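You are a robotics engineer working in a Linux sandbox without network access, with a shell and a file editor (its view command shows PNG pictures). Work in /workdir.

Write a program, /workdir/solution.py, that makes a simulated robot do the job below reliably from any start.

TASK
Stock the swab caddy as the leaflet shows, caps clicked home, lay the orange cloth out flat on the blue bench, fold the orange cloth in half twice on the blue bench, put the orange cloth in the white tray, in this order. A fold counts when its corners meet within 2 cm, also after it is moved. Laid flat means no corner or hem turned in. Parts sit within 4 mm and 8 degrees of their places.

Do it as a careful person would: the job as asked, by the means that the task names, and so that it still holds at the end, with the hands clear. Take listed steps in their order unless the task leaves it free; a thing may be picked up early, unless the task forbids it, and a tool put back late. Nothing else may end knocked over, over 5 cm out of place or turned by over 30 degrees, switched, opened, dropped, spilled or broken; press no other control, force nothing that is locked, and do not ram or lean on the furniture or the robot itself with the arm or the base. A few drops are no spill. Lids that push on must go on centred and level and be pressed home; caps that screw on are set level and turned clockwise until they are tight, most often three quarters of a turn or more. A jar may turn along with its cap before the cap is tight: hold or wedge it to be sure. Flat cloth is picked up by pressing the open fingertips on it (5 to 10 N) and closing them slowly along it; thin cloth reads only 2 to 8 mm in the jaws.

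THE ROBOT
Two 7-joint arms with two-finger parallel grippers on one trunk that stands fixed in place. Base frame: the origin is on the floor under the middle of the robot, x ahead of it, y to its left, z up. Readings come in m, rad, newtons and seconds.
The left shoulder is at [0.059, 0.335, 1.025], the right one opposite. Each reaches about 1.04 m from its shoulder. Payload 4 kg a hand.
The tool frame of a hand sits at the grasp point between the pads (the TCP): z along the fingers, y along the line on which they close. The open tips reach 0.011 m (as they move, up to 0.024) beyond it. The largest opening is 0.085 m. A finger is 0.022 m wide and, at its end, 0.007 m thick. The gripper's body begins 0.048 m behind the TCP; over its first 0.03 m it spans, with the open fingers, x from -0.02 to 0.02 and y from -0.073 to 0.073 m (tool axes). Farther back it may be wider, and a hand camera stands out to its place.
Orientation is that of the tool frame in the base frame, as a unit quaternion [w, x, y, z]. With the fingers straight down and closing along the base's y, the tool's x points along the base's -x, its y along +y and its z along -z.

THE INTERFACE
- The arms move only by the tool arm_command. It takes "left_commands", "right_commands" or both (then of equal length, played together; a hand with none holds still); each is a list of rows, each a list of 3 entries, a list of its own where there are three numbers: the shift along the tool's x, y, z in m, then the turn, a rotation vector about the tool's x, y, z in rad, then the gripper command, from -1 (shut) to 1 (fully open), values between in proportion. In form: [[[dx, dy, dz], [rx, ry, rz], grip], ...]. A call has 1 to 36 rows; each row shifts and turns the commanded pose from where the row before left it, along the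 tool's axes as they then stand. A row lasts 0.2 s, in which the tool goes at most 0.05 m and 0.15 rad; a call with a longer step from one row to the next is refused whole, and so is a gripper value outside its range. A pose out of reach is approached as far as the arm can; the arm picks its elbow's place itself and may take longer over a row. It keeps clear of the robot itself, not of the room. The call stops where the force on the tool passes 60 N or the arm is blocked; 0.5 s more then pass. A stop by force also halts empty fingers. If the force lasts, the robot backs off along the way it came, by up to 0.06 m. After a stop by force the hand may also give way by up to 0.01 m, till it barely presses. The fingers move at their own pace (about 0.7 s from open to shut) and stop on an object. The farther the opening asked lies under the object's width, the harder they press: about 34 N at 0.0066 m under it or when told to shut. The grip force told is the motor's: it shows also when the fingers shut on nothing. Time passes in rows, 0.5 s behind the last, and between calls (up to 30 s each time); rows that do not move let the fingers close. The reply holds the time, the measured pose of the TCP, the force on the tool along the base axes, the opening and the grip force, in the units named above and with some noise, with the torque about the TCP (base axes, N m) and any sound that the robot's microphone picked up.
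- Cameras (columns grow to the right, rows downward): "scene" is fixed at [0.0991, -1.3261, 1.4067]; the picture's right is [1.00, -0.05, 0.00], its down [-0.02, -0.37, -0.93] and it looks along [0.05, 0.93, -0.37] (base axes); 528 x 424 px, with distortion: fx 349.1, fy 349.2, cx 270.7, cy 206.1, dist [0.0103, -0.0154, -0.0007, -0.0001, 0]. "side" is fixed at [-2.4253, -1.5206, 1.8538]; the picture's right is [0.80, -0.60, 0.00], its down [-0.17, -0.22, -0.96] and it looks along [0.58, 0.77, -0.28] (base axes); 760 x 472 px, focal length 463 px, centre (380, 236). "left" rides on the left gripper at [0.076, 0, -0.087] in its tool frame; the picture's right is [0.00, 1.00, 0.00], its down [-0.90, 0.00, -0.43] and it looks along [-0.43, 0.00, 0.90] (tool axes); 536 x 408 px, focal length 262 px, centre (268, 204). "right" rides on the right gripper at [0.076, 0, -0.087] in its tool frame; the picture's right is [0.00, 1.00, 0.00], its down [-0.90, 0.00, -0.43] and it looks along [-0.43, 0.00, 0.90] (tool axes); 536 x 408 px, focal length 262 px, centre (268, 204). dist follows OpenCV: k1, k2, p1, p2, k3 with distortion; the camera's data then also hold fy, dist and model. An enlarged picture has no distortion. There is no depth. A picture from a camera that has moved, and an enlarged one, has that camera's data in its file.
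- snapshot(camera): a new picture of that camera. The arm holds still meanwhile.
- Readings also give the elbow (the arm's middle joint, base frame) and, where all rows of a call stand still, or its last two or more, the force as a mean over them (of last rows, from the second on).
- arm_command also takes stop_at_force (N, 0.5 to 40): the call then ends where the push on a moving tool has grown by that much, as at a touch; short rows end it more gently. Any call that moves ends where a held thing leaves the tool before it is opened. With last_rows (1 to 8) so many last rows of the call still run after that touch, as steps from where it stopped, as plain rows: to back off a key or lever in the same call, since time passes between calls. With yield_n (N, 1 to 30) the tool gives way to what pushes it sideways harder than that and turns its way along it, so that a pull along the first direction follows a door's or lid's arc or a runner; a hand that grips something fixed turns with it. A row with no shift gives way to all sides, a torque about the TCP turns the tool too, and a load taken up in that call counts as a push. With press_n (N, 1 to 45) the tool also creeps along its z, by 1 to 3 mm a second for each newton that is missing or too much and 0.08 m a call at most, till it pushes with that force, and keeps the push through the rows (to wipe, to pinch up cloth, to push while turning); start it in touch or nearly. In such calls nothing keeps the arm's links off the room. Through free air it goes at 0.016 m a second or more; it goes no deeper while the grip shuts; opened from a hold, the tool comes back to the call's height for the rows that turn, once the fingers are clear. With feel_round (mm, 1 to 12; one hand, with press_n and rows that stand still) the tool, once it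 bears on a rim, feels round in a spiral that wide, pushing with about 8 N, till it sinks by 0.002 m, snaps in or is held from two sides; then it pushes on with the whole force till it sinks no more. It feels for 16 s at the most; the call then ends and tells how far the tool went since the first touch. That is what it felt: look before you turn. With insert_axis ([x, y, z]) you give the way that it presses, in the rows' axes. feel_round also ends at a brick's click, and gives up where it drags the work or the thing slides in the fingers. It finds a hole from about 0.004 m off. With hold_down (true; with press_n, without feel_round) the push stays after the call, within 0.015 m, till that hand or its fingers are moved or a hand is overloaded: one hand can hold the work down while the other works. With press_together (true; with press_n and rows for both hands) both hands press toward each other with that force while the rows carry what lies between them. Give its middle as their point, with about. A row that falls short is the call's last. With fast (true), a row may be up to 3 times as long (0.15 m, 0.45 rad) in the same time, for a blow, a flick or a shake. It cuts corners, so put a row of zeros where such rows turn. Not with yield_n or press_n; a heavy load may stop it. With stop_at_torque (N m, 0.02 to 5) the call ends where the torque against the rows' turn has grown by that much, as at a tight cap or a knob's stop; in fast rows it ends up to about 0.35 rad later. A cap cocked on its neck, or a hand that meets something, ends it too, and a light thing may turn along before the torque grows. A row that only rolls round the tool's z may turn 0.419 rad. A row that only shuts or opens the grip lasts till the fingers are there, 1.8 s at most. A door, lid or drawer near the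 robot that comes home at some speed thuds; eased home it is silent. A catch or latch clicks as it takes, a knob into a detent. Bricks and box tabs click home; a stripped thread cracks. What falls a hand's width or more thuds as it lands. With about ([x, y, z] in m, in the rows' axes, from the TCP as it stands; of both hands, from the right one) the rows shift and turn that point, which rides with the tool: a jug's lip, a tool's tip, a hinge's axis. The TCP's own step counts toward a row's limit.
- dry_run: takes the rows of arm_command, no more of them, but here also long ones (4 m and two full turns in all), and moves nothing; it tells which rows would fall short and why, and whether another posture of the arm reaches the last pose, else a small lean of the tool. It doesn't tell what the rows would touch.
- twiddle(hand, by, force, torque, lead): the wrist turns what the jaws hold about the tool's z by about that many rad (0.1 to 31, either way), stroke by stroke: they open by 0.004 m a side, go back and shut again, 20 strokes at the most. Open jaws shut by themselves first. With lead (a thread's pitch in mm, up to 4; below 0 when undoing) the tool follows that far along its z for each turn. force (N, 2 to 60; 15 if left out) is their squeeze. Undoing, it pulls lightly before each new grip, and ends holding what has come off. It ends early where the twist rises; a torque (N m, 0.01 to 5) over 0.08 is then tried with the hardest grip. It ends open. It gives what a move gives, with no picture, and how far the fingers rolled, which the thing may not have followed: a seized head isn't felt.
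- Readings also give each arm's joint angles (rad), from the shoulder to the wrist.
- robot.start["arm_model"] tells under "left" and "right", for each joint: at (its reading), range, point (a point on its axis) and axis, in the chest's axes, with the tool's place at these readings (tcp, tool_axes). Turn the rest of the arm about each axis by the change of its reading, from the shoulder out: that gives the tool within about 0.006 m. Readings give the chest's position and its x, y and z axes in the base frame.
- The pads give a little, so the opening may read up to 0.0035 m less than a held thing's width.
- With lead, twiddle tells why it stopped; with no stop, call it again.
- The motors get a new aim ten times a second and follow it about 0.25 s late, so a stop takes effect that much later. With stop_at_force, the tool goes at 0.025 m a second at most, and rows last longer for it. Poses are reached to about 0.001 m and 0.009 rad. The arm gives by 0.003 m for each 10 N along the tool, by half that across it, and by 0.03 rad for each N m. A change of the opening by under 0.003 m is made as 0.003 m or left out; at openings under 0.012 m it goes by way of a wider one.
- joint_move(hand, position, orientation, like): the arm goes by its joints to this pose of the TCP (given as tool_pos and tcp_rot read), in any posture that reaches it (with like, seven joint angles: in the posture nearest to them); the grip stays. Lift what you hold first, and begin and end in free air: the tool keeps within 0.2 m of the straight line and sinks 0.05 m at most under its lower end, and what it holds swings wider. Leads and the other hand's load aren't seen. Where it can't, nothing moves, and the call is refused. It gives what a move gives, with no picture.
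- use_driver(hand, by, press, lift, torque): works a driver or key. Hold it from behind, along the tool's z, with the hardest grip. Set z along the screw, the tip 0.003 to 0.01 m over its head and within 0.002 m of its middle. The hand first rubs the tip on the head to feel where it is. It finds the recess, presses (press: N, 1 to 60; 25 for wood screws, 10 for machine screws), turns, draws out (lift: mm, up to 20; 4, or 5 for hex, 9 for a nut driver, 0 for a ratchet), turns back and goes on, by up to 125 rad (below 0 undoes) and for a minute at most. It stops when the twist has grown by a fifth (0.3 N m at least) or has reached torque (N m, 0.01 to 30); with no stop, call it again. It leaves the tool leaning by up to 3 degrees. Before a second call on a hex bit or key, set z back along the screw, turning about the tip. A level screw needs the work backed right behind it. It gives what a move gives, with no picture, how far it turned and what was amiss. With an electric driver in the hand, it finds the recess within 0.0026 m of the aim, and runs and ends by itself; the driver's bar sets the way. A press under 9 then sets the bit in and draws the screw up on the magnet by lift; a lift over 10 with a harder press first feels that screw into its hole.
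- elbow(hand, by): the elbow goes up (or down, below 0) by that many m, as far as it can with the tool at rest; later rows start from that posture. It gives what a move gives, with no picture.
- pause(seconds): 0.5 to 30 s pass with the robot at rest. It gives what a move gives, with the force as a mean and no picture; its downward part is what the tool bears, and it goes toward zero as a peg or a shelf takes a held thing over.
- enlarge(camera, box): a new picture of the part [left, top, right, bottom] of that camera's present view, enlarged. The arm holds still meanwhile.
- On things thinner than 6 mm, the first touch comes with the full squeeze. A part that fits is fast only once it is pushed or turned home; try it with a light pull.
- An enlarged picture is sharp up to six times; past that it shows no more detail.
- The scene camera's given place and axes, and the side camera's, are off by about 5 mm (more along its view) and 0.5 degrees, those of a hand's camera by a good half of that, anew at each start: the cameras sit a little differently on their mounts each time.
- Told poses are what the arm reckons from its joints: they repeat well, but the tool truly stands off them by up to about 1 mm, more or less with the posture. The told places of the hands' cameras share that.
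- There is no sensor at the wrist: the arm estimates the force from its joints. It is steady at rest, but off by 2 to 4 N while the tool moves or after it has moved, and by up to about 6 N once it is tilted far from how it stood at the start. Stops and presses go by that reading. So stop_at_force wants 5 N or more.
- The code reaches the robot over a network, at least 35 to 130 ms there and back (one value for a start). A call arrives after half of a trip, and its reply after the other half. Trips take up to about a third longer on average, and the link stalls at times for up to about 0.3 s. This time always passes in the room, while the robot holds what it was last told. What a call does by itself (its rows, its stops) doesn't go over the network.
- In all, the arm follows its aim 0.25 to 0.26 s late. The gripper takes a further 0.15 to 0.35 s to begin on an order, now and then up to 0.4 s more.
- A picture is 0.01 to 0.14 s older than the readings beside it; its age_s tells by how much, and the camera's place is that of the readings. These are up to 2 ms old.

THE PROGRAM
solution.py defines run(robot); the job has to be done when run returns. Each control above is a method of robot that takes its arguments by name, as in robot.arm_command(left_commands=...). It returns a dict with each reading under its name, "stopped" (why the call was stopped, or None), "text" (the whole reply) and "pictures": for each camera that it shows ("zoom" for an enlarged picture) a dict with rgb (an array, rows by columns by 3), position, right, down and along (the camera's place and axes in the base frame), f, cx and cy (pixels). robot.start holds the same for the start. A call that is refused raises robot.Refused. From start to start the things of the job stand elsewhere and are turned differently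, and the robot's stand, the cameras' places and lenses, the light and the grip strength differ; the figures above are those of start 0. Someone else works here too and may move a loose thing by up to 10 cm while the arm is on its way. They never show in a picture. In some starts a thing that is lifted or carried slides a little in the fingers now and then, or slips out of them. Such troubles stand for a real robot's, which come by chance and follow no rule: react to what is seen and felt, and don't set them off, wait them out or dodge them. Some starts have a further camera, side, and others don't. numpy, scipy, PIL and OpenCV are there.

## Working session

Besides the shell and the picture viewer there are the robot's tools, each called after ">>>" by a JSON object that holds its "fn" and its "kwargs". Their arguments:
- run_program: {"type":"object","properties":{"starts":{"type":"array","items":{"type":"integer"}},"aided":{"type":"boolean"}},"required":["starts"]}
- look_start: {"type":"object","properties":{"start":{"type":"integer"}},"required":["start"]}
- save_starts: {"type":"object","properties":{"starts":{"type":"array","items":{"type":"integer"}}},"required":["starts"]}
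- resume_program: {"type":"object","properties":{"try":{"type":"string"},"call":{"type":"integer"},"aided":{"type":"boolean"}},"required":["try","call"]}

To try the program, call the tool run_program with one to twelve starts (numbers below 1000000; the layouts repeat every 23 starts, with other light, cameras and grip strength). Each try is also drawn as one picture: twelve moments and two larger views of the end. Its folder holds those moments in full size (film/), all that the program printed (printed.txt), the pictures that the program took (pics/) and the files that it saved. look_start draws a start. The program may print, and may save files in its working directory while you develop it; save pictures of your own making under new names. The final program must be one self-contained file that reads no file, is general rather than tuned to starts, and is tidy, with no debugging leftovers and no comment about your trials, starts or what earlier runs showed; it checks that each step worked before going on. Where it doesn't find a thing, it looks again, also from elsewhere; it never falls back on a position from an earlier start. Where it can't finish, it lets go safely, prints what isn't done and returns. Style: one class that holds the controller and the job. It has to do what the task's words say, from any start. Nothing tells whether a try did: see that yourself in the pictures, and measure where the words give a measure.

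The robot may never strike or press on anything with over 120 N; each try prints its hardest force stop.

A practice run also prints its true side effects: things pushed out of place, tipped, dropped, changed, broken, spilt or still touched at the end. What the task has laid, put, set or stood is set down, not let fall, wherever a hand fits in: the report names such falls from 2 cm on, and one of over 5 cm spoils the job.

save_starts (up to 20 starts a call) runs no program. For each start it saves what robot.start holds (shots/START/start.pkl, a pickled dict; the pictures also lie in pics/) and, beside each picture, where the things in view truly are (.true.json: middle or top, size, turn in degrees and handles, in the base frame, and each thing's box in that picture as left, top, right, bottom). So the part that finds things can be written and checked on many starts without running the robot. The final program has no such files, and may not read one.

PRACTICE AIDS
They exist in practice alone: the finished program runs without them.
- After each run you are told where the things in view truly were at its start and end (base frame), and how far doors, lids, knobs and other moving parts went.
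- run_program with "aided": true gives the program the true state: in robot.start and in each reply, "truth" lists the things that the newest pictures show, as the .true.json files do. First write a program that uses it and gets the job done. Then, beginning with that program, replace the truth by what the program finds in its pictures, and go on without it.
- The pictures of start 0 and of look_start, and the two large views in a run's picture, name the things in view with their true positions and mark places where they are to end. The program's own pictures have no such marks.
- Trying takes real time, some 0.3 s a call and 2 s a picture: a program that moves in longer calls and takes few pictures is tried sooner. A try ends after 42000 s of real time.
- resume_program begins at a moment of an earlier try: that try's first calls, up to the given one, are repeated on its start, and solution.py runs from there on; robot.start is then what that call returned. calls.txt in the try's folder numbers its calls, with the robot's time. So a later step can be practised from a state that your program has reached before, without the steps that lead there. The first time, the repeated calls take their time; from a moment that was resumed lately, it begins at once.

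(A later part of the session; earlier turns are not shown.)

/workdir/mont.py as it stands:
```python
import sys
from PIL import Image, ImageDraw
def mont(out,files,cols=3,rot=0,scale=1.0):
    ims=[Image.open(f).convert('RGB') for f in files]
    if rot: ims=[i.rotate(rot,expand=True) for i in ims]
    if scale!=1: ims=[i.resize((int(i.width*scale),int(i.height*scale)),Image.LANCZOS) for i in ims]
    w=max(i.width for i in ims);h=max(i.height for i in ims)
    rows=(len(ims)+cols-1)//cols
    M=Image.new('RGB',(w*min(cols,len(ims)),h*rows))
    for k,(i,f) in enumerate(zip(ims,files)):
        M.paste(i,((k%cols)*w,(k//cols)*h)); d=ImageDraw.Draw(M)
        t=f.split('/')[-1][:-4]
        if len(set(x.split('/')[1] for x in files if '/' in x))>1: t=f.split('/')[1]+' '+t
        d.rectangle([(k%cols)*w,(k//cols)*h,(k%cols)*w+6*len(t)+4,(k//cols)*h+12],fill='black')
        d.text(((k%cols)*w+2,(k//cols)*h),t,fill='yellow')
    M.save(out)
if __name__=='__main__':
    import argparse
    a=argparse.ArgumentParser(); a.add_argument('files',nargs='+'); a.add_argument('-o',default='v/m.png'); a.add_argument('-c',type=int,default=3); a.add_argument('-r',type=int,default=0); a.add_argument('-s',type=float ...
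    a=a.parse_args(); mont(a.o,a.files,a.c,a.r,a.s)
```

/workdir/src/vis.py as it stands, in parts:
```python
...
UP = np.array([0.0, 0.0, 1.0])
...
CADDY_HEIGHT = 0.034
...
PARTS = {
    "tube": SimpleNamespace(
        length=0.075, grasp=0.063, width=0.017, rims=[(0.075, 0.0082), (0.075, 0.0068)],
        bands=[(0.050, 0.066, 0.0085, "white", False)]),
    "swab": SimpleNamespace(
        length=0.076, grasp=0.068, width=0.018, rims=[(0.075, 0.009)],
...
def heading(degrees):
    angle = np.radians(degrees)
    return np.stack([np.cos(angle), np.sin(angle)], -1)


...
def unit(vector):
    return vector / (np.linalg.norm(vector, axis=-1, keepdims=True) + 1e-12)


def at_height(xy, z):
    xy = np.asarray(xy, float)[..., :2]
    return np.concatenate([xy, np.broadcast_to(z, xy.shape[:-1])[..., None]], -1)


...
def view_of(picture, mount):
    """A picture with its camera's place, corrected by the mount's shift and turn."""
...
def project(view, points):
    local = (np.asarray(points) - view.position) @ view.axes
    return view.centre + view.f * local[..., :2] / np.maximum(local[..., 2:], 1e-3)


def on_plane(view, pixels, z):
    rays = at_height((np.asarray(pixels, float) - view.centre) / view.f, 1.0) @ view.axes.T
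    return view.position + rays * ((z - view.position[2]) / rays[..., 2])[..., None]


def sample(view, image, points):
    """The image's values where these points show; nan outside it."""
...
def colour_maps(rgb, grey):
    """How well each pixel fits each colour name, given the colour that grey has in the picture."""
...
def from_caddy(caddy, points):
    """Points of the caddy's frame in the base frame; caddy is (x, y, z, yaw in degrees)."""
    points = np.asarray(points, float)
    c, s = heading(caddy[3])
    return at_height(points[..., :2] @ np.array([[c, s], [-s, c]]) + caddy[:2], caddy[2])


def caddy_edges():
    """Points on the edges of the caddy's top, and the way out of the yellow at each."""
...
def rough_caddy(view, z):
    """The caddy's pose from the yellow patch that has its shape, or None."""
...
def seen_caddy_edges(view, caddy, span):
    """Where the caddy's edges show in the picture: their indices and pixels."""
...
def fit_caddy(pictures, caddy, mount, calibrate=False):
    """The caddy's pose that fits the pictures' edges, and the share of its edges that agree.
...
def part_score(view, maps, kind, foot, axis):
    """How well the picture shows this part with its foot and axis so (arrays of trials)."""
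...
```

View /workdir/v/m.png

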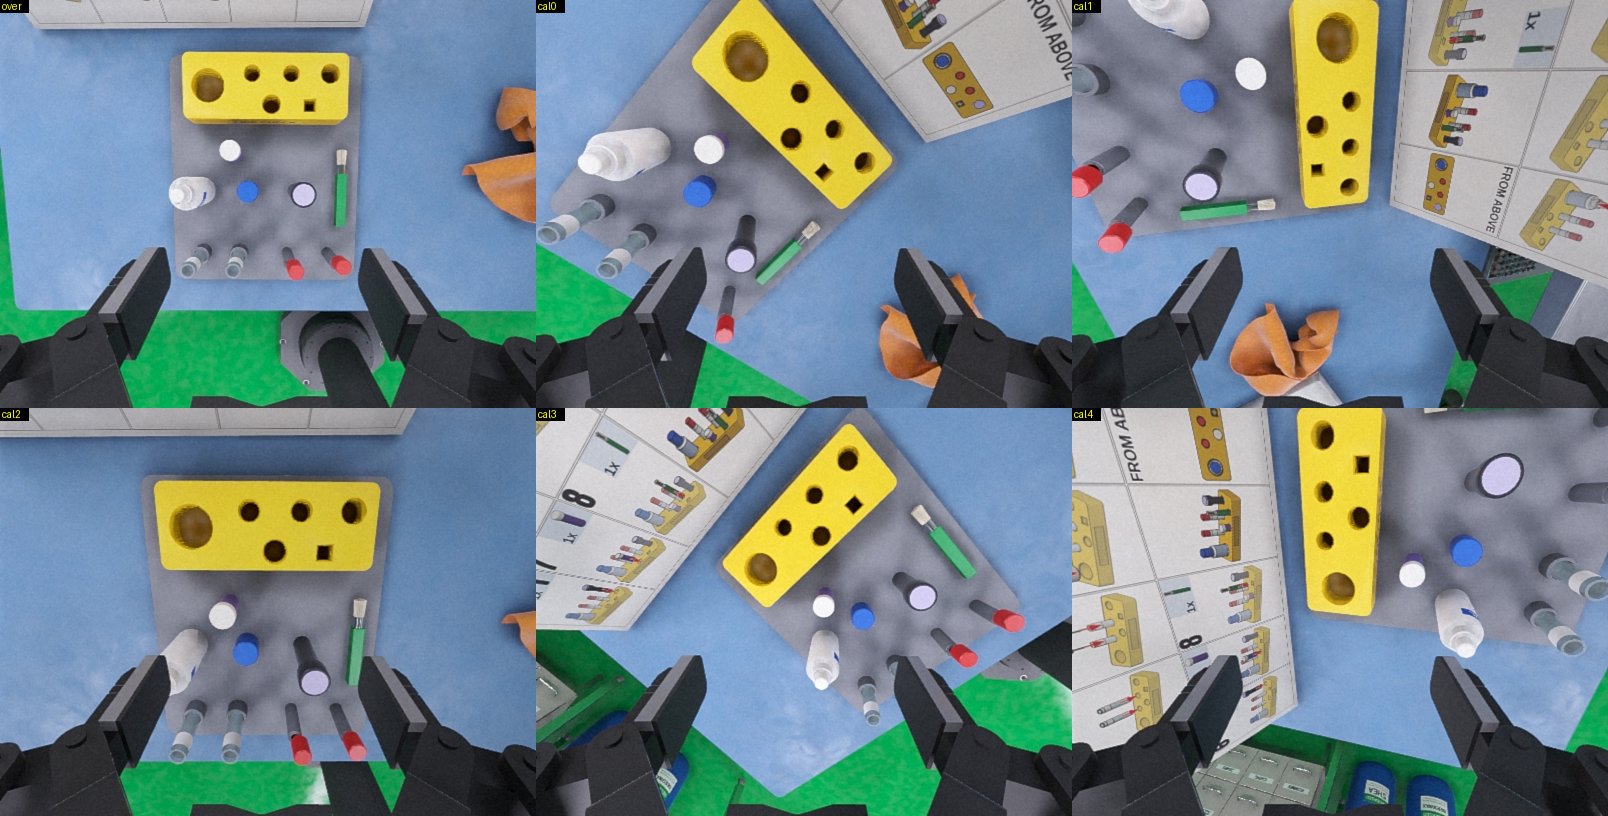

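```bash
cd /workdir && python3 -c "
import pickle,json,glob
for s in [0,5,6,7,8,9,10,11]:
    p,r=pickle.load(open(f'runs/021_start{s}/over.pkl','rb'))
    print(s,{k:v for k,v in p.items() if k not in('rgb',)},p['rgb'].shape)
for s in range(23):
    st=pickle.load(open(f'shots/{s}/start.pkl','rb'))
    print(s,[(c,round(p['f'],1),p['cx'],p['cy'],p.get('dist') is not None) for c,p in st['pictures'].items()])
"; python3 t_cal.py
```

```text
0 {'position': array([0.703 , 0.2903, 1.1088]), 'right': array([-0.0048, -1.    ,  0.0036]), 'down': array([-0.9955,  0.0051,  0.0949]), 'along': array([-0.0949, -0.0032, -0.9955]), 'f': 262.1, 'cx': 268.0, 'cy': 204.0, 'age_s': 0.032} (408, 536, 3)
5 {'position': array([0.7031, 0.2901, 1.1082]), 'right': array([-7.0e-04, -1.0e+00,  4.7e-03]), 'down': array([-0.9952,  0.0011,  0.0974]), 'along': array([-0.0974, -0.0046, -0.9952]), 'f': 262.1, 'cx': 268.0, 'cy': 204.0, 'age_s': 0.046} (408, 536, 3)
6 {'position': array([0.702 , 0.2892, 1.1094]), 'right': array([-0.0019, -1.    , -0.0019]), 'down': array([-0.9957,  0.0017,  0.0928]), 'along': array([-0.0928,  0.0021, -0.9957]), 'f': 262.1, 'cx': 268.0, 'cy': 204.0, 'age_s': 0.05} (408, 536, 3)
7 {'position': array([0.7025, 0.2902, 1.1091]), 'right': array([ 0.0066, -1.    , -0.0012]), 'down': array([-0.9955, -0.0066,  0.0953]), 'along': array([-9.530e-02,  6.000e-04, -9.955e-01]), 'f': 262.1, 'cx': 268.0, 'cy': 204.0, 'age_s': 0.047} (408, 536, 3)
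8 {'position': array([0.7018, 0.2903, 1.1092]), 'right': array([-2.5e-03, -1.0e+00,  3.0e-04]), 'down': array([-0.9958,  0.0025,  0.0919]), 'along': array([-0.0919, -0.    , -0.9958]), 'f': 262.1, 'cx': 268.0, 'cy': 204.0, 'age_s': 0.134} (408, 536, 3)
9 {'position': array([0.7035, 0.29  , 1.1058]), 'right': array([ 0.0012, -1.    ,  0.0012]), 'down': array([-0.9941, -0.001 ,  0.1083]), 'along': array([-0.1083, -0.0013, -0.9941]), 'f': 262.1, 'cx': 268.0, 'cy': 204.0, 'age_s': 0.044} (408, 536, 3)
10 {'position': array([0.7028, 0.2895, 1.1078]), 'right': array([ 2.0e-04, -1.0e+00, -7.5e-03]), 'down': array([-9.952e-01, -9.000e-04,  9.790e-02]), 'along': array([-0.0979,  0.0074, -0.9952]), 'f': 262.1, 'cx': 268.0, 'cy': 204.0, 'age_s': 0.116} (408, 536, 3)
11 {'position': array([0.7024, 0.29  , 1.1089]), 'right': array([-0.0015, -1.    , -0.0024]), 'down': array([-0.9954,  0.0012,  0.0965]), 'along': array([-0.0965,  0.0026, -0.9954]), 'f': 262.1, 'cx': 268.0, 'cy': 204.0, 'age_s': 0.039} (408, 536, 3)
0 [('scene', 349.1, 270.7, 206.1, True), ('right', 262.1, 268.0, 204.0, False), ('left', 262.1, 268.0, 204.0, False), ('side', 463.1, 380.0, 236.0, False)]
1 [('scene', 236.7, 270.7, 206.1, True), ('right', 262.1, 268.0, 204.0, False), ('left', 262.1, 268.0, 204.0, False), ('side', 317.1, 380.0, 236.0, False)]
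2 [('scene', 293.7, 270.7, 206.1, True), ('right', 262.1, 268.0, 204.0, False), ('left', 262.1, 268.0, 204.0, False), ('side', 422.5, 380.0, 236.0, False)]
3 [('scene', 302.0, 270.7, 206.1, True), ('right', 262.1, 268.0, 204.0, False), ('left', 262.1, 268.0, 204.0, False), ('side', 349.6, 380.0, 236.0, False)]
4 [('scene', 462.6, 270.7, 206.1, True), ('right', 262.1, 268.0, 204.0, False), ('left', 262.1, 268.0, 204.0, False), ('side', 335.9, 380.0, 236.0, False)]
5 [('scene', 313.4, 270.7, 206.1, True), ('right', 262.1, 268.0, 204.0, False), ('left', 262.1, 268.0, 204.0, False), ('side', 461.8, 380.0, 236.0, False)]
6 [('scene', 423.8, 270.7, 206.1, True), ('right', 262.1, 268.0, 204.0, False), ('left', 262.1, 268.0, 204.0, False), ('side', 447.0, 380.0, 236.0, False)]
7 [('scene', 255.3, 270.7, 206.1, True), ('right', 262.1, 268.0, 204.0, False), ('left', 262.1, 268.0, 204.0, False), ('side', 379.8, 380.0, 236.0, False)]
8 [('scene', 339.6, 270.7, 206.1, True), ('right', 262.1, 268.0, 204.0, False), ('left', 262.1, 268.0, 204.0, False), ('side', 481.6, 380.0, 236.0, False)]
9 [('scene', 289.4, 270.7, 206.1, True), ('right', 262.1, 268.0, 204.0, False), ('left', 262.1, 268.0, 204.0, False), ('side', 386.5, 380.0, 236.0, False)]
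10 [('scene', 423.4, 270.7, 206.1, True), ('right', 262.1, 268.0, 204.0, False), ('left', 262.1, 268.0, 204.0, False), ('side', 431.6, 380.0, 236.0, False)]
11 [('scene', 400.8, 270.7, 206.1, True), ('right', 262.1, 268.0, 204.0, False), ('left', 262.1, 268.0, 204.0, False), ('side', 476.8, 380.0, 236.0, False)]
12 [('scene', 238.0, 270.7, 206.1, True), ('right', 262.1, 268.0, 204.0, False), ('left', 262.1, 268.0, 204.0, False), ('side', 413.7, 380.0, 236.0, False)]
13 [('scene', 377.4, 270.7, 206.1, True), ('right', 262.1, 268.0, 204.0, False), ('left', 262.1, 268.0, 204.0, False), ('side', 444.6, 380.0, 236.0, False)]
14 [('scene', 335.1, 270.7, 206.1, True), ('right', 262.1, 268.0, 204.0, False), ('left', 262.1, 268.0, 204.0, False), ('side', 554.1, 380.0, 236.0, False)]
15 [('scene', 285.0, 270.7, 206.1, True), ('right', 262.1, 268.0, 204.0, False), ('left', 262.1, 268.0, 204.0, False), ('side', 356.7, 380.0, 236.0, False)]
16 [('scene', 326.1, 270.7, 206.1, True), ('right', 262.1, 268.0, 204.0, False), ('left', 262.1, 268.0, 204.0, False), ('side', 325.2, 380.0, 236.0, False)]
17 [('scene', 420.0, 270.7, 206.1, True), ('right', 262.1, 268.0, 204.0, False), ('left', 262.1, 268.0, 204.0, False), ('side', 407.0, 380.0, 236.0, False)]
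18 [('scene', 310.0, 270.7, 206.1, True), ('right', 262.1, 268.0, 204.0, False), ('left', 262.1, 268.0, 204.0, False), ('side', 346.5, 380.0, 236.0, False)]
19 [('scene', 359.5, 270.7, 206.1, True), ('right', 262.1, 268.0, 204.0, False), ('left', 262.1, 268.0, 204.0, False), ('side', 416.0, 380.0, 236.0, False)]
20 [('scene', 327.2, 270.7, 206.1, True), ('right', 262.1, 268.0, 204.0, False), ('left', 262.1, 268.0, 204.0, False), ('side', 546.0, 380.0, 236.0, False)]
21 [('scene', 287.7, 270.7, 206.1, True), ('right', 262.1, 268.0, 204.0, False), ('left', 262.1, 268.0, 204.0, False), ('side', 368.7, 380.0, 236.0, False)]
22 [('scene', 455.0, 270.7, 206.1, True), ('right', 262.1, 268.0, 204.0, False), ('left', 262.1, 268.0, 204.0, False), ('side', 334.4, 380.0, 236.0, False)]
0 rough [-2.99  0.83] -0.18494415283203125 fit [ 0.19 -0.19  0.66] 0.16 mount [ 1.23 -0.13 -2.21] [ 0.15 -0.04 -0.04] q 0.96 0.3s
     0.5, 0.0(0.24)  0.8,-0.1(0.34)  0.2,-3.0(0.89)  2.1,-1.4(0.86)  0.8, 0.0(0.35)  0.5,-0.1(0.68)  0.9,-0.2(1.02)  0.8,-0.1(0.91)
     0.5,-0.1(1.00)  0.5, 0.1(0.95)  0.3, 0.1(0.91)  0.2,-0.0(0.90)  0.5, 0.1(0.89)  0.3, 0.1(0.81)  1.0,-0.1(0.80) -0.2, 0.2(0.73) -0.7,-0.2(0.71) -0.3, 0.0(0.67)
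5 rough [3.8  1.12] 0.013628393411636353 fit [-1.72 -0.4   6.14] -0.39 mount [ 1.08  3.24 -0.87] [-0.02  0.06  0.06] q 0.93 0.2s
    -2.7,-4.1(0.25) -2.6,-0.1(0.34) -3.0,-1.8(0.78) -0.6,-1.2(0.74) -1.9,-0.5(0.19) -2.9, 0.3(0.50) -3.1,-0.3(0.74) -2.4,-0.1(0.65)
    -2.1,-0.7(1.00) -2.5,-0.7(0.95) -2.6,-0.8(0.90) -2.4,-0.8(0.89) -2.0,-0.5(0.89) -2.3,-0.8(0.79) -2.5,-0.9(0.80) -2.4,-0.6(0.74) -2.7,-0.8(0.71) -2.6,-0.8(0.66)
6 rough [0.48 0.76] -0.1307220458984375 fit [-0.07 -0.54  0.58] -0.22 mount [ 1.17  2.76 -0.05] [0.13 0.02 0.02] q 0.93 0.2s
     0.0,-0.7(0.36) -0.1,-0.5(0.38) -0.6,-2.8(0.90)  2.4,-1.4(0.86) -0.2,-0.5(0.35) -0.0, 0.0(0.68)  0.5,-1.0(1.02)  0.0,-0.4(0.89)
     0.0,-0.5(1.00)  0.3,-0.5(0.94)  0.0,-0.7(0.90) -0.2,-0.1(0.89)  0.0, 0.1(0.89) -0.3, 0.0(0.80) -0.2, 0.2(0.79)  0.1, 0.0(0.74)  0.0, 0.0(0.73)  0.2,-0.2(0.67)
7 rough [-0.38  3.12] -0.3915863037109375 fit [-1.47  0.07  1.85] -0.47 mount [ 1.36  3.52 -0.28] [0.23 0.23 0.03] q 0.94 0.2s
    -1.5, 0.1(0.26) -1.0, 0.2(0.31) -2.6,-1.5(0.89)  0.5,-0.3(0.85) -1.5, 1.0(0.32) -1.6, 1.1(0.65) -1.0, 0.7(1.01) -1.6, 0.7(0.87)
    -1.6, 0.3(0.99) -1.8, 0.3(0.95) -1.6, 0.5(0.90) -1.9, 0.3(0.89) -1.7, 0.1(0.90) -1.9, 0.2(0.79) -2.3, 0.2(0.80) -1.8, 0.1(0.75) -1.7, 0.6(0.69) -2.0, 0.7(0.62)
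8 rough [ 5.99 -1.69] -0.13525390625 fit [-2.84 -0.03 11.93] 0.19 mount [-2.29  8.05 -9.17] [-0.16  0.04  0.02] q 0.86 0.2s
    -3.4, 1.5(0.37) -3.4,-0.7(0.34) -4.4,-3.6(0.59) -0.2,-0.3(0.59) -4.3,-1.1(0.16) -5.5,-0.1(0.45) -5.5,-0.7(0.57) -3.4, 0.5(0.39)
    -4.8,-0.0(0.98) -5.0, 0.3(0.93) -3.9,-0.0(0.89) -5.2, 0.2(0.89) -4.8, 0.1(0.89) -5.8, 0.1(0.79) -4.8, 0.3(0.81) -5.0, 0.4(0.74) -5.6, 0.0(0.71) -5.2, 0.3(0.68)
9 rough [-3.73  1.89] 0.08144835382699966 fit [0.64 2.33 2.74] -0.40 mount [-2.52 -1.09 -3.44] [0.25 0.06 0.62] q 0.95 0.3s
     0.3, 2.4(0.27)  0.2, 2.5(0.32)  0.0, 0.0(0.83)  2.7, 2.0(0.84)  0.2, 2.6(0.34)  0.5, 3.0(0.65)  0.5, 2.8(1.00)  0.5, 3.2(0.87)
     0.5, 2.5(1.00)  0.5, 2.6(0.95) -0.4, 2.6(0.89) -0.2, 3.2(0.90)  0.3, 2.4(0.89)  0.6, 3.1(0.80)  0.5, 3.1(0.80)  0.7, 3.2(0.75)  0.6, 3.4(0.70)  0.2, 2.9(0.64)
10 rough [ 4.23 -2.46] -0.185028076171875 fit [-0.29 -0.88  3.74] -0.06 mount [-0.72 -0.23  3.1 ] [-0.31 -0.06 -0.17] q 0.94 0.2s
    -1.5,-0.4(0.32) -1.8,-0.3(0.32) -1.6,-1.8(0.88)  1.5,-2.0(0.85) -0.8,-0.5(0.20) -0.5,-0.5(0.62) -0.9,-1.7(0.95) -1.0,-0.4(0.81)
    -1.0,-0.6(1.00) -1.5,-1.0(0.95) -1.1,-0.7(0.89) -2.4,-0.6(0.90) -2.1,-0.7(0.89) -0.7,-0.6(0.80) -1.3,-0.5(0.80) -0.3,-1.0(0.74) -1.8,-1.0(0.71) -1.4,-0.3(0.67)
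11 rough [-4.12  1.6 ] -0.111541748046875 fit [-0.06  0.3   1.52] 0.03 mount [-0.01 -2.48 -0.92] [0.05 0.11 0.14] q 0.96 0.2s
    -0.2, 0.3(0.26)  3.9, 0.5(0.22) -1.2,-2.8(0.87)  3.3, 0.0(0.88) -0.3, 0.7(0.36) -0.3, 0.5(0.69) -0.3, 0.4(1.03)  0.0, 0.7(0.87)
    -0.1, 0.3(1.00) -0.0,-0.2(0.95) -0.1, 0.0(0.90) -0.5, 0.7(0.89) -0.4, 0.9(0.89)  0.4, 0.3(0.80) -0.0, 1.1(0.80) -0.1, 1.0(0.74) -0.1, 1.2(0.69)  0.0, 0.8(0.66)
```

```bash
cd /workdir && cat > t_cal3.py <<'E'
import sys,pickle,time; sys.path.insert(0,'src')
from vis import *
np.set_printoptions(precision=2,suppress=True,linewidth=190)
def ld(s,n): return pickle.load(open(f'runs/021_start{s}/{n}.pkl','rb'))
M=pickle.load(open('v/mounts.pkl','rb'))
points,normals=caddy_edges()
for s in [0,5,6,7,8,9,10,11]:
    names=['over']+['cal%d'%i for i in range(5)]
    P=[ld(s,n)[0] for n in names]; found=[]
    T=[t for t in ld(s,'over')[1]['truth'] if t['name']=='swab caddy'][0]
    for p in P:
        c=rough_caddy(view_of(p,np.zeros(6)),0.782)
        # per view homography-like fit so the edges are found whatever the calibration
        c,m,q=fit_caddy([p],c,np.zeros(6),True)
        found.append(seen_caddy_edges(view_of(p,m),c,0.002))
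    def res(x,split=False):
        out=[]
        for p,(i,px) in zip(P,found):
            v=view_of(p,x[4:10]); v.f=v.f*(1+x[10]); d=(px-v.centre)/v.f; px=v.centre+v.f*d*(1+x[11]*(d**2).sum(1,keepdims=True))
            c,sn=heading(x[3]); loc=(on_plane(v,px,x[2])[:,:2]-x[:2])@[[c,-sn],[sn,c]]
            out.append((((loc-points[i])*normals[i]).sum(1)-x[12])/0.0005)
        return out if split else np.concatenate(out)
    for free in ([0,1,2,3,4,5,6,7,8,9],[0,1,2,3,4,5,6,7,8,9,12],[0,1,2,3,4,5,6,7,8,9,10,12],[0,1,2,3,4,5,6,7,8,9,10,11,12],[0,1,3,4,5,6,7,8,9,10,11,12]):
        x=np.r_[.81,.29,.782,0,np.zeros(9)]
        def f(v):
            x[free]=v; return res(x)
        r=least_squares(f,x[free],loss='soft_l1',x_scale='jac'); f(r.x)
        print(s,(x[:3]-[.81,.29,.782])*1000,'%.2f'%x[3],x[4:7]*1000,np.degrees(x[7:10]),'f%% %.2f k %.3f b %.2f'%(x[10]*100,x[11],x[12]*1000),'med %.3f'%np.median(abs(res(x))),[round(float(np.median(abs(o))),2) for o in res(x,True)])
    print(T['centre'],T['yaw'])
E
python3 t_cal3.py
```

```text
0 [-0.   -0.18  1.47] 0.27 [ 1.53  0.78 -2.81] [ 0.26 -0.06 -0.17] f% 0.00 k 0.000 b 0.00 med 0.506 [0.48, 0.66, 0.46, 0.48, 0.55, 0.48]
0 [-0.13 -0.2   2.09] 0.34 [ 1.38  1.34 -3.83] [ 0.28 -0.01 -0.22] f% 0.00 k 0.000 b 0.20 med 0.504 [0.47, 0.55, 0.55, 0.43, 0.38, 0.5]
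0 [-0.19 -0.21  2.46] 0.43 [ 1.2   1.01 -2.13] [ 0.18  0.05 -0.28] f% -0.86 k 0.000 b 0.19 med 0.497 [0.5, 0.55, 0.49, 0.49, 0.44, 0.48]
0 [-0.19 -0.21  2.48] 0.41 [ 1.23  0.42 -0.59] [ 0.06  0.04 -0.27] f% -1.34 k 0.006 b 0.19 med 0.486 [0.42, 0.54, 0.51, 0.52, 0.47, 0.47]
0 [ 0.41 -0.18  0.  ] 0.19 [ 1.77 -1.64  0.8 ] [-0.12 -0.13 -0.11] f% -1.08 k 0.006 b 0.18 med 0.541 [0.52, 0.63, 0.56, 0.52, 0.51, 0.5]
[0.81, 0.29, 0.765] -90.0
5 [-1.88 -0.41  6.8 ] -0.60 [ 1.05  3.81 -1.41] [ 0.03 -0.    0.26] f% 0.00 k 0.000 b 0.00 med 0.482 [0.45, 0.5, 0.47, 0.51, 0.52, 0.48]
5 [-1.99 -0.42  7.3 ] -0.58 [ 0.97  4.34 -2.21] [0.07 0.02 0.25] f% 0.00 k 0.000 b 0.15 med 0.500 [0.48, 0.51, 0.54, 0.52, 0.38, 0.57]
5 [-2.   -0.42  7.35] -0.57 [ 0.94  4.3  -2.  ] [0.05 0.03 0.24] f% -0.11 k 0.000 b 0.15 med 0.498 [0.49, 0.51, 0.53, 0.53, 0.38, 0.57]
5 [-2.   -0.42  7.35] -0.57 [ 0.94  4.31 -2.02] [0.06 0.03 0.24] f% -0.10 k -0.000 b 0.15 med 0.497 [0.49, 0.51, 0.53, 0.53, 0.38, 0.57]
5 [-0.17 -0.35  0.  ] -1.40 [ 2.78 -1.8   1.94] [-0.5  -0.57  0.87] f% 0.74 k 0.000 b 0.12 med 0.673 [0.75, 0.62, 0.6, 0.58, 0.91, 0.59]
[0.81, 0.29, 0.765] -90.0
6 [-0.36 -0.55  1.75] -0.44 [ 1.39  4.24 -0.83] [ 0.32 -0.09  0.21] f% 0.00 k 0.000 b 0.00 med 0.517 [0.36, 0.57, 0.55, 0.59, 0.59, 0.48]
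6 [-0.5  -0.55  2.34] -0.42 [ 1.35  4.83 -1.73] [ 0.35 -0.08  0.2 ] f% 0.00 k 0.000 b 0.17 med 0.510 [0.45, 0.51, 0.57, 0.51, 0.44, 0.61]
6 [-0.59 -0.56  2.79] -0.26 [1.05 4.36 0.32] [0.22 0.03 0.07] f% -1.04 k 0.000 b 0.17 med 0.496 [0.47, 0.55, 0.53, 0.43, 0.4, 0.56]
6 [-0.57 -0.55  2.75] -0.27 [1.08 3.84 1.46] [0.12 0.02 0.07] f% -1.37 k 0.005 b 0.17 med 0.487 [0.43, 0.54, 0.53, 0.4, 0.44, 0.58]
6 [ 0.12 -0.53  0.  ] -0.63 [1.75 1.49 2.97] [-0.1  -0.22  0.36] f% -1.06 k 0.006 b 0.16 med 0.552 [0.49, 0.61, 0.57, 0.45, 0.57, 0.57]
[0.81, 0.29, 0.765] -90.0
7 [-1.91  0.04  3.6 ] -0.46 [ 1.07  5.44 -1.55] [0.45 0.29 0.05] f% 0.00 k 0.000 b 0.00 med 0.504 [0.38, 0.59, 0.47, 0.55, 0.71, 0.47]
7 [-2.06  0.03  4.29] -0.45 [ 1.08  6.12 -2.67] [0.49 0.29 0.04] f% 0.00 k 0.000 b 0.22 med 0.506 [0.44, 0.48, 0.55, 0.49, 0.48, 0.62]
7 [-2.14  0.02  4.72] -0.35 [ 0.88  5.71 -0.75] [ 0.37  0.37 -0.03] f% -0.98 k 0.000 b 0.22 med 0.496 [0.45, 0.41, 0.51, 0.55, 0.46, 0.56]
7 [-2.15  0.02  4.74] -0.34 [ 0.86  5.95 -1.28] [ 0.41  0.37 -0.04] f% -0.83 k -0.002 b 0.22 med 0.496 [0.47, 0.43, 0.51, 0.54, 0.47, 0.54]
7 [-0.96  0.08  0.  ] -1.02 [2.04 1.99 1.47] [ 0.05 -0.07  0.49] f% -0.35 k -0.001 b 0.20 med 0.587 [0.56, 0.46, 0.49, 0.57, 0.79, 0.57]
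[0.81, 0.29, 0.765] -90.0
8 [-2.98 -0.11 12.49] 0.65 [-3.74  8.28 -9.75] [-0.17  0.45 -0.29] f% 0.00 k 0.000 b 0.00 med 0.699 [0.51, 1.1, 0.59, 0.73, 0.95, 0.66]
8 [-3.26 -0.11 13.71] 0.66 [ -3.78   9.63 -11.37] [-0.05  0.46 -0.3 ] f% 0.00 k 0.000 b 0.28 med 0.587 [0.5, 1.12, 0.45, 0.62, 0.59, 0.65]
8 [-3.15 -0.12 13.18] 0.50 [ -3.58  10.14 -13.82] [ 0.11  0.37 -0.18] f% 1.23 k 0.000 b 0.28 med 0.591 [0.45, 1.1, 0.46, 0.66, 0.64, 0.65]
8 [-3.16 -0.12 13.2 ] 0.51 [ -3.59  10.24 -14.01] [ 0.13  0.38 -0.19] f% 1.28 k -0.001 b 0.28 med 0.589 [0.45, 1.1, 0.46, 0.65, 0.64, 0.65]
8 [ 0.17 -0.07  0.  ] -0.49 [-1.62 -2.07 -5.89] [-1.09 -0.3   0.56] f% 2.55 k 0.009 b 0.20 med 0.908 [0.64, 1.11, 0.59, 0.83, 1.89, 0.79]
[0.81, 0.29, 0.765] -90.0
9 [0.48 2.29 3.41] -0.48 [-3.06 -0.47 -3.98] [0.31 0.14 0.75] f% 0.00 k 0.000 b 0.00 med 0.562 [0.46, 0.76, 0.46, 0.52, 0.67, 0.46]
9 [0.33 2.27 4.08] -0.44 [-3.15  0.14 -4.99] [0.35 0.17 0.71] f% 0.00 k 0.000 b 0.18 med 0.538 [0.53, 0.8, 0.46, 0.5, 0.49, 0.44]
9 [0.31 2.28 4.21] -0.41 [-3.21  0.02 -4.41] [0.31 0.19 0.69] f% -0.30 k 0.000 b 0.18 med 0.551 [0.52, 0.79, 0.46, 0.51, 0.51, 0.46]
9 [0.31 2.27 4.23] -0.41 [-3.18 -0.52 -3.03] [0.2  0.19 0.69] f% -0.73 k 0.005 b 0.18 med 0.558 [0.52, 0.79, 0.49, 0.58, 0.53, 0.46]
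9 [1.35 2.31 0.  ] -0.77 [-2.29 -4.03 -0.67] [-0.11 -0.09  0.96] f% -0.30 k 0.005 b 0.16 med 0.642 [0.66, 0.88, 0.53, 0.61, 0.72, 0.5]
[0.81, 0.29, 0.765] -90.0
10 [ 0.16 -0.87  1.99] 0.23 [-0.92 -2.22  4.39] [-0.55  0.06 -0.42] f% 0.00 k 0.000 b 0.00 med 0.570 [0.46, 0.55, 0.53, 0.63, 0.67, 0.48]
10 [ 0.03 -0.89  2.57] 0.27 [-1.   -1.71  3.56] [-0.53  0.09 -0.45] f% 0.00 k 0.000 b 0.15 med 0.559 [0.56, 0.52, 0.56, 0.6, 0.5, 0.56]
10 [ 0.01 -0.89  2.65] 0.28 [-1.01 -1.75  3.85] [-0.54  0.1  -0.46] f% -0.15 k 0.000 b 0.15 med 0.562 [0.56, 0.51, 0.56, 0.61, 0.52, 0.56]
10 [ 0.06 -0.88  2.5 ] 0.23 [-0.85 -2.76  6.17] [-0.73  0.05 -0.42] f% -0.81 k 0.010 b 0.15 med 0.533 [0.46, 0.47, 0.6, 0.55, 0.59, 0.57]
10 [ 0.67 -0.86  0.  ] -0.09 [-0.3  -4.83  7.75] [-0.92 -0.16 -0.17] f% -0.59 k 0.011 b 0.14 med 0.573 [0.55, 0.53, 0.63, 0.56, 0.69, 0.57]
[0.81, 0.29, 0.765] -90.0
11 [-0.16  0.28  1.96] -0.14 [-0.2  -2.03 -1.26] [0.1  0.1  0.32] f% 0.00 k 0.000 b 0.00 med 0.465 [0.34, 0.5, 0.42, 0.44, 0.54, 0.52]
11 [-0.32  0.26  2.64] -0.12 [-0.31 -1.35 -2.23] [0.15 0.12 0.3 ] f% 0.00 k 0.000 b 0.16 med 0.449 [0.41, 0.42, 0.44, 0.43, 0.45, 0.56]
11 [-0.38  0.25  2.99] -0.04 [-0.46 -1.63 -0.81] [0.06 0.18 0.24] f% -0.74 k 0.000 b 0.16 med 0.454 [0.39, 0.39, 0.42, 0.48, 0.42, 0.58]
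11 [-0.38  0.25  2.99] -0.04 [-0.46 -1.67 -0.7 ] [0.05 0.18 0.24] f% -0.78 k 0.000 b 0.16 med 0.453 [0.39, 0.39, 0.43, 0.48, 0.42, 0.58]
11 [0.36 0.28 0.  ] -0.37 [ 0.23 -4.17  1.  ] [-0.18 -0.05  0.5 ] f% -0.47 k 0.000 b 0.14 med 0.496 [0.47, 0.46, 0.44, 0.47, 0.53, 0.55]
[0.81, 0.29, 0.765] -90.0
```

```bash
cd /workdir && cat > t_cal4.py <<'E'
import sys,pickle,time; sys.path.insert(0,'src')
from vis import *
np.set_printoptions(precision=2,suppress=True,linewidth=190)
def ld(s,n): return pickle.load(open(f'runs/021_start{s}/{n}.pkl','rb'))
for s in [0,5,8]:
  for n in ['over','s0a_over','s1a_over','s2a_over','s3a_over','cal0','cal1','cal2','cal3','cal4']:
    p,r=ld(s,n); T=[t for t in r['truth'] if t['name']=='swab caddy'][0]
    c=rough_caddy(view_of(p,np.zeros(6)),0.782); c,_,q=fit_caddy([p],c,np.zeros(6))
    print(s,n,(c[:2]-T['centre'][:2])*1000,'%.2f %.2f'%(c[3],q),p['age_s'],p['position']*1000,T['centre'],[k for k in r if k not in('truth',)][:3])
E
python3 t_cal4.py; head -30 runs/021_start8/calls.txt; head -12 runs/021_start0/calls.txt
```

```text
0 over [-1.6   0.61] 0.16 1.00 0.032 [ 703.   290.3 1108.8] [0.81, 0.29, 0.765] ['stopped', 'text', 'taken']
0 s0a_over [-1.24  0.81] 0.17 1.00 0.037 [ 702.8  290.  1108.2] [0.81, 0.29, 0.765] ['stopped', 'text', 'taken']
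0 s1a_over [-1.29  0.97] 0.22 0.94 0.025 [ 700.5  289.5 1109.3] [0.81, 0.29, 0.765] ['stopped', 'text', 'taken']
0 s2a_over [-1.47  1.06] 0.21 0.91 0.042 [ 702.6  289.  1107.8] [0.81, 0.29, 0.765] ['stopped', 'text', 'taken']
0 s3a_over [-1.5   0.92] 0.16 0.89 0.044 [ 704.2  289.5 1108.5] [0.81, 0.29, 0.765] ['stopped', 'text', 'taken']
0 cal0 [-1.73 -0.54] 0.09 0.96 0.053 [ 789.1  317.5 1041.2] [0.81, 0.29, 0.765] ['stopped', 'text', 'taken']
0 cal1 [-0.48 -1.65] 0.12 0.99 0.028 [ 738.4  331.9 1051.2] [0.81, 0.29, 0.765] ['stopped', 'text', 'taken']
0 cal2 [-1.17  0.8 ] 0.10 0.92 0.033 [ 799.9  293.7 1031.7] [0.81, 0.29, 0.765] ['stopped', 'text', 'taken']
0 cal3 [-0.21  1.71] 0.15 0.94 0.024 [ 788.1  265.4 1082. ] [0.81, 0.29, 0.765] ['stopped', 'text', 'taken']
0 cal4 [1.39 1.42] 0.21 0.96 0.038 [ 739.   255.5 1051. ] [0.81, 0.29, 0.765] ['stopped', 'text', 'taken']
5 over [3.39 1.2 ] -0.34 0.86 0.046 [ 703.1  290.1 1108.2] [0.81, 0.29, 0.765] ['stopped', 'text', 'taken']
5 s0a_over [2.91 0.74] -0.39 0.84 0.047 [ 701.7  290.8 1109.1] [0.81, 0.29, 0.765] ['stopped', 'text', 'taken']
5 s1a_over [2.45 0.77] -0.38 0.82 0.045 [ 702.   289.5 1109.6] [0.81, 0.29, 0.765] ['stopped', 'text', 'taken']
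5 s2a_over [2.3 0.6] -0.39 0.76 0.036 [ 703.8  291.1 1107.4] [0.81, 0.29, 0.765] ['stopped', 'text', 'taken']
5 s3a_over [2.5  0.65] -0.28 0.74 0.031 [ 702.4  289.6 1108.8] [0.81, 0.29, 0.765] ['stopped', 'text', 'taken']
5 cal0 [-0.23  1.6 ] -0.45 0.79 0.047 [ 788.6  316.9 1040.4] [0.81, 0.29, 0.765] ['stopped', 'text', 'taken']
5 cal1 [-1.64  1.08] -0.41 0.90 0.038 [ 738.   333.6 1050.7] [0.81, 0.29, 0.765] ['stopped', 'text', 'taken']
5 cal2 [1.64 1.65] -0.30 0.77 0.042 [ 800.9  292.1 1032.5] [0.81, 0.29, 0.765] ['stopped', 'text', 'taken']
5 cal3 [ 1.81 -0.44] -0.42 0.79 0.056 [ 787.6  264.7 1080.2] [0.81, 0.29, 0.765] ['stopped', 'text', 'taken']
5 cal4 [ 1.37 -2.09] -0.38 0.86 0.034 [ 737.1  256.8 1052. ] [0.81, 0.29, 0.765] ['stopped', 'text', 'taken']
8 over [ 6.28 -2.09] 0.15 0.91 0.134 [ 701.8  290.3 1109.2] [0.81, 0.29, 0.765] ['stopped', 'text', 'taken']
8 s0a_over [ 4.12 -2.18] 0.27 1.00 0.121 [ 701.5  289.6 1108.3] [0.81, 0.29, 0.765] ['stopped', 'text', 'taken']
8 s1a_over [ 3.93 -1.8 ] 0.34 0.94 0.132 [ 701.4  290.6 1108.6] [0.81, 0.29, 0.765] ['stopped', 'text', 'taken']
8 s2a_over [ 4.92 -2.14] -1.48 0.90 0.125 [ 702.8  289.3 1107.1] [0.809, 0.282, 0.765] ['stopped', 'text', 'taken']
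8 s3a_over [ 3.56 -1.84] -1.29 0.90 0.113 [ 702.8  289.  1108.1] [0.809, 0.282, 0.765] ['stopped', 'text', 'taken']
8 cal0 [ 3.58 -0.24] 0.08 0.96 0.132 [ 789.5  318.  1039.8] [0.81, 0.29, 0.765] ['stopped', 'text', 'taken']
8 cal1 [2.45 3.93] 0.21 0.92 0.106 [ 737.7  331.1 1050.2] [0.81, 0.29, 0.765] ['stopped', 'text', 'taken']
8 cal2 [ 3.48 -2.19] 0.18 0.90 0.136 [ 800.6  293.2 1031.8] [0.81, 0.29, 0.765] ['stopped', 'text', 'taken']
8 cal3 [ 0.48 -3.88] 0.25 0.83 0.111 [ 786.6  265.5 1080.2] [0.81, 0.29, 0.765] ['stopped', 'text', 'taken']
8 cal4 [-1.91 -4.48] 0.26 0.90 0.109 [ 739.2  255.2 1051.3] [0.81, 0.29, 0.765] ['stopped', 'text', 'taken']
1 6.5 s joint_move
2 7.6 s arm_command
3 7.7 s snapshot
4 9.6 s arm_command
5 9.7 s snapshot
6 11.6 s arm_command
7 11.7 s snapshot
8 14.8 s arm_command
9 14.9 s snapshot
10 16.8 s arm_command
11 16.9 s snapshot
12 18.9 s arm_command
13 18.9 s snapshot
14 22.1 s arm_command
15 22.8 s arm_command
16 22.8 s snapshot
17 24.5 s arm_command
18 24.6 s enlarge
19 25.9 s arm_command
20 26.9 s arm_command
21 26.9 s enlarge
22 28.2 s arm_command
23 32.4 s arm_command
24 33.1 s arm_command
25 33.2 s enlarge
26 36.0 s arm_command
27 37.4 s arm_command
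28 38.5 s arm_command
29 40.8 s arm_command
30 40.9 s snapshot
1 9.1 s joint_move
2 10.3 s arm_command
3 10.5 s snapshot
4 12.7 s arm_command
5 12.8 s snapshot
6 14.9 s arm_command
7 15.0 s snapshot
8 18.3 s arm_command
9 18.4 s snapshot
10 20.5 s arm_command
11 20.6 s snapshot
12 22.8 s arm_command
```

```bash
cd /workdir && ls runs/021_start5/pics | head -12; cat runs/021_start5/pics/003*.json | head -40 | tr -d ' \n'; echo; du -sh runs; df -h . | tail -1; python3 mont.py -o v/m.png -c 5 -s 0.6 runs/021_start0/s[0245678]a_pre.png runs/021_start0/s[02345678]a_hole.png; grep -n -i "brush" runs/020_start4/printed.txt | tail -8
```

```text
000_left.json
000_left.png
000_right.json
000_right.png
000_scene.json
000_scene.png
000_side.json
000_side.png
004_left.json
004_left.png
006_left.json
006_left.png

900M	runs
/dev/vda        252G  2.4G   79G   3% /
94:STEP 8 die brush [0.689, 0.19, 0.754] 90 caddy [0.809, 0.29, 0.765] -91.0
96:   pre die brush [0.685, 0.288, 0.754] tilt 90 [0.748, 0.761] yaw -91.0
99:   hole die brush [0.685, 0.288, 0.754] tilt 90 [0.748, 0.761] yaw -91.0cat: 'runs/021_start5/pics/003*.json': No such file or directory
```

View /workdir/v/m.png

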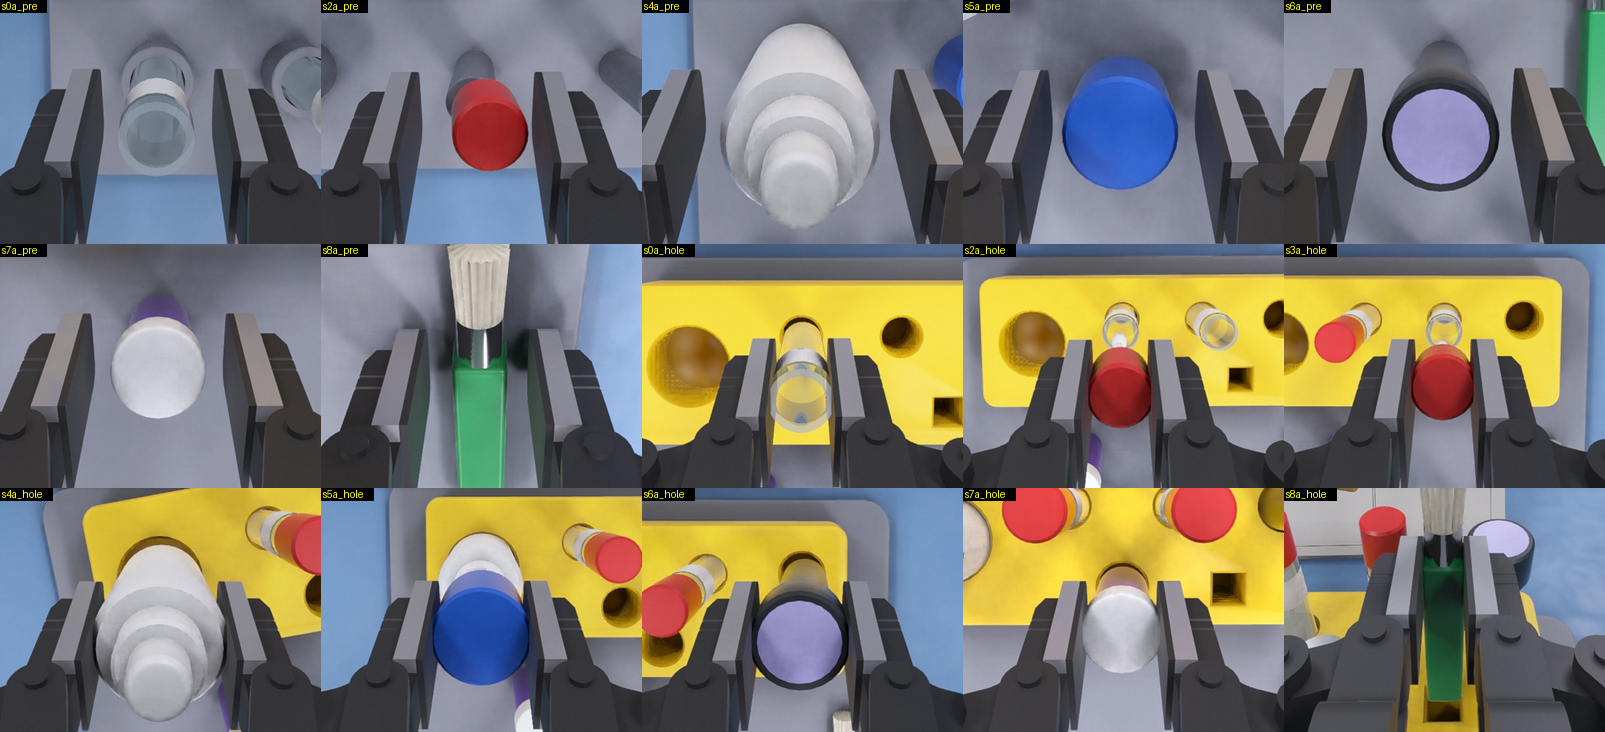

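```bash
cd /workdir && cat >> src/vis.py <<'E'


def board_grey(view, caddy):
    """The colour of the grey board in front of the caddy."""
    spots = np.stack(np.meshgrid(np.arange(-0.23, -0.06, 0.005), np.arange(-0.1, 0.1, 0.005)), -1).reshape(-1, 2)
    return np.nanmedian(sample(view, view.rgb, from_caddy(caddy, spots) - CADDY_HEIGHT * UP), 0)


def best_pose(view, maps, kind, floor, lying):
    """The pose in which this kind of part fits the picture best: score, foot, axis."""
    low, high, radius, colour, _ = max(PARTS[kind].bands, key=lambda band: (band[3] != "white", band[1] - band[0]))
    rows, columns = np.nonzero(maps[colour][::3, ::3] > 0.5)
    if len(rows) == 0:
        return 0.0, None, None
    pixels = 3.0 * np.c_[columns, rows][::1 + len(rows) // 3000] + 0.5
    middle = (low + high) / 2
    axes = at_height(heading(np.arange(0, 360, 15)), 0.0) if lying else UP[None]
    rest = floor + lying * PARTS[kind].width / 2
    points = on_plane(view, pixels, rest + middle * (not lying))
    feet, axes = (points[:, None] - middle * axes).reshape(-1, 3), np.tile(axes, (len(points), 1))
    scores = part_score(view, maps, kind, feet, axes)[0]
    for step in (0.002, 0.001):
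        keep = np.argsort(-scores)[:12]
        ticks = np.arange(-2, 3)
        dx, dy, turn = (t.ravel() for t in np.meshgrid(ticks, ticks, ticks if lying else [0]))
        centres = (feet[keep] + middle * axes[keep])[:, None] + step * np.c_[dx, dy, 0 * dx]
        axes = unit(axes[keep][:, None] + (30 * step * turn)[:, None] * np.cross(UP, axes[keep])[:, None])
        feet, axes = (centres - middle * axes).reshape(-1, 3), axes.reshape(-1, 3)
        scores = part_score(view, maps, kind, feet, axes)[0]
    best = scores.argmax()
    return scores[best], feet[best], axes[best]


def silhouette(view, kind, foot, axis, margin):
    """The outline of a part in the picture, as a polygon of pixels."""
    across = unit(np.cross(axis, [0.6, 0.8, 0.001]))
    ring = heading(np.arange(0, 360, 30)) @ np.array([across, np.cross(axis, across)])
    points = [foot + t * axis + (radius + margin) * ring for low, high, radius, _, _ in PARTS[kind].bands
              for t in (low - margin, high + margin)]
    points.append(foot + (PARTS[kind].length + margin) * axis + PARTS[kind].width / 3 * ring)
    return cv2.convexHull(np.int32(project(view, np.concatenate(points))))
E
cat > t_sur.py <<'E'
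import sys,pickle,time; sys.path.insert(0,'src')
from vis import *
np.set_printoptions(precision=1,suppress=True,linewidth=190)
def ld(s,n): return pickle.load(open(f'runs/021_start{s}/{n}.pkl','rb'))
ims=[]
for s in [0,5,6,7,8,9,10,11]:
    p,r=ld(s,'s0a_over'); v=view_of(p,np.zeros(6)); c=rough_caddy(v,0.782); g=board_grey(v,c); maps=colour_maps(v.rgb,g); t0=time.time()
    o=np.zeros(v.rgb.shape)
    for k,col in dict(white=(255,255,255),black=(90,90,0),red=(255,0,0),blue=(0,0,255),purple=(200,0,200),green=(0,255,0)).items(): o+=maps[k][...,None]*col
    im=v.rgb.copy(); out=[]
    keep=np.zeros(v.rgb.shape[:2],np.uint8); cv2.fillConvexPoly(keep,np.int32(project(v,[[.53,.05,.74],[.53,.53,.74],[.9,.53,.74],[.9,.05,.74]])),1)
    for m in maps.values(): m*=keep
    for k in ['spray','cap','brush','swab','swab','vial','torch','tube','tube']:
        a=best_pose(v,maps,k,0.748,False); b=best_pose(v,maps,k,0.748,True)
        sc,f,ax=max(a,b,key=lambda t:t[0]); out.append('%s %.2f/%.2f'%(k,a[0],b[0]))
        if f is None: continue
        P=silhouette(v,k,f,ax,0.003); cv2.polylines(im,[P],True,(255,0,0) if ax[2]>.5 else (0,0,0))
        for m in maps.values(): cv2.fillConvexPoly(m,P,0)
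    print(s,g,' '.join(out),'%.1f'%(time.time()-t0))
    ims.append(np.vstack([im[30:310,140:400],np.uint8(np.clip(o,0,255))[30:310,140:400]]))
cv2.imwrite('v/m.png',cv2.resize(np.vstack([np.hstack(ims[:4]),np.hstack(ims[4:])])[...,::-1],None,fx=1.3,fy=1.3))
E
python3 t_sur.py
```

```text
0 [129.7 132.8 148.9] spray 0.67/0.70 cap 0.92/0.78 brush 0.42/1.00 swab 1.00/1.00 swab 0.99/1.00 vial 0.00/0.00 torch 0.51/0.65 tube 0.66/0.66 tube 0.59/0.66 0.2
5 [124.4 127.5 143.8] spray 0.54/0.69 cap 0.95/0.85 brush 0.44/0.97 swab 1.00/1.00 swab 1.00/1.00 vial 0.00/0.00 torch 0.49/0.63 tube 0.65/0.65 tube 0.65/0.65 0.2
6 [136.8 145.2 168.6] spray 0.64/0.70 cap 0.93/0.79 brush 0.43/0.99 swab 1.00/1.00 swab 1.00/1.00 vial 0.00/0.00 torch 0.45/0.65 tube 0.65/0.68 tube 0.57/0.64 0.2
7 [119.3 134.6 166. ] spray 0.57/0.70 cap 0.93/0.80 brush 0.44/0.99 swab 1.00/1.00 swab 1.00/1.00 vial 0.00/0.00 torch 0.45/0.65 tube 0.74/0.86 tube 0.79/0.90 0.2
8 [149.7 161.6 183.9] spray 0.65/0.70 cap 0.93/0.78 brush 0.41/0.98 swab 1.00/1.00 swab 0.99/1.00 vial 0.00/0.00 torch 0.44/0.65 tube 0.66/0.67 tube 0.58/0.65 0.2
9 [133.1 133.2 140.2] spray 0.64/0.70 cap 0.95/0.81 brush 0.42/0.99 swab 1.00/1.00 swab 1.00/1.00 vial 0.00/0.00 torch 0.53/0.61 tube 0.63/0.67 tube 0.61/0.67 0.2
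10 [147.4 156.5 181.9] spray 0.68/0.70 cap 0.92/0.77 brush 0.39/0.98 swab 1.00/1.00 swab 1.00/1.00 vial 0.00/0.00 torch 0.51/0.60 tube 0.64/0.68 tube 0.60/0.64 0.2
11 [130.6 139.2 162.8] spray 0.62/0.70 cap 0.95/0.82 brush 0.43/0.98 swab 1.00/1.00 swab 1.00/1.00 vial 0.00/0.00 torch 0.50/0.62 tube 0.63/0.68 tube 0.63/0.67 0.2
```

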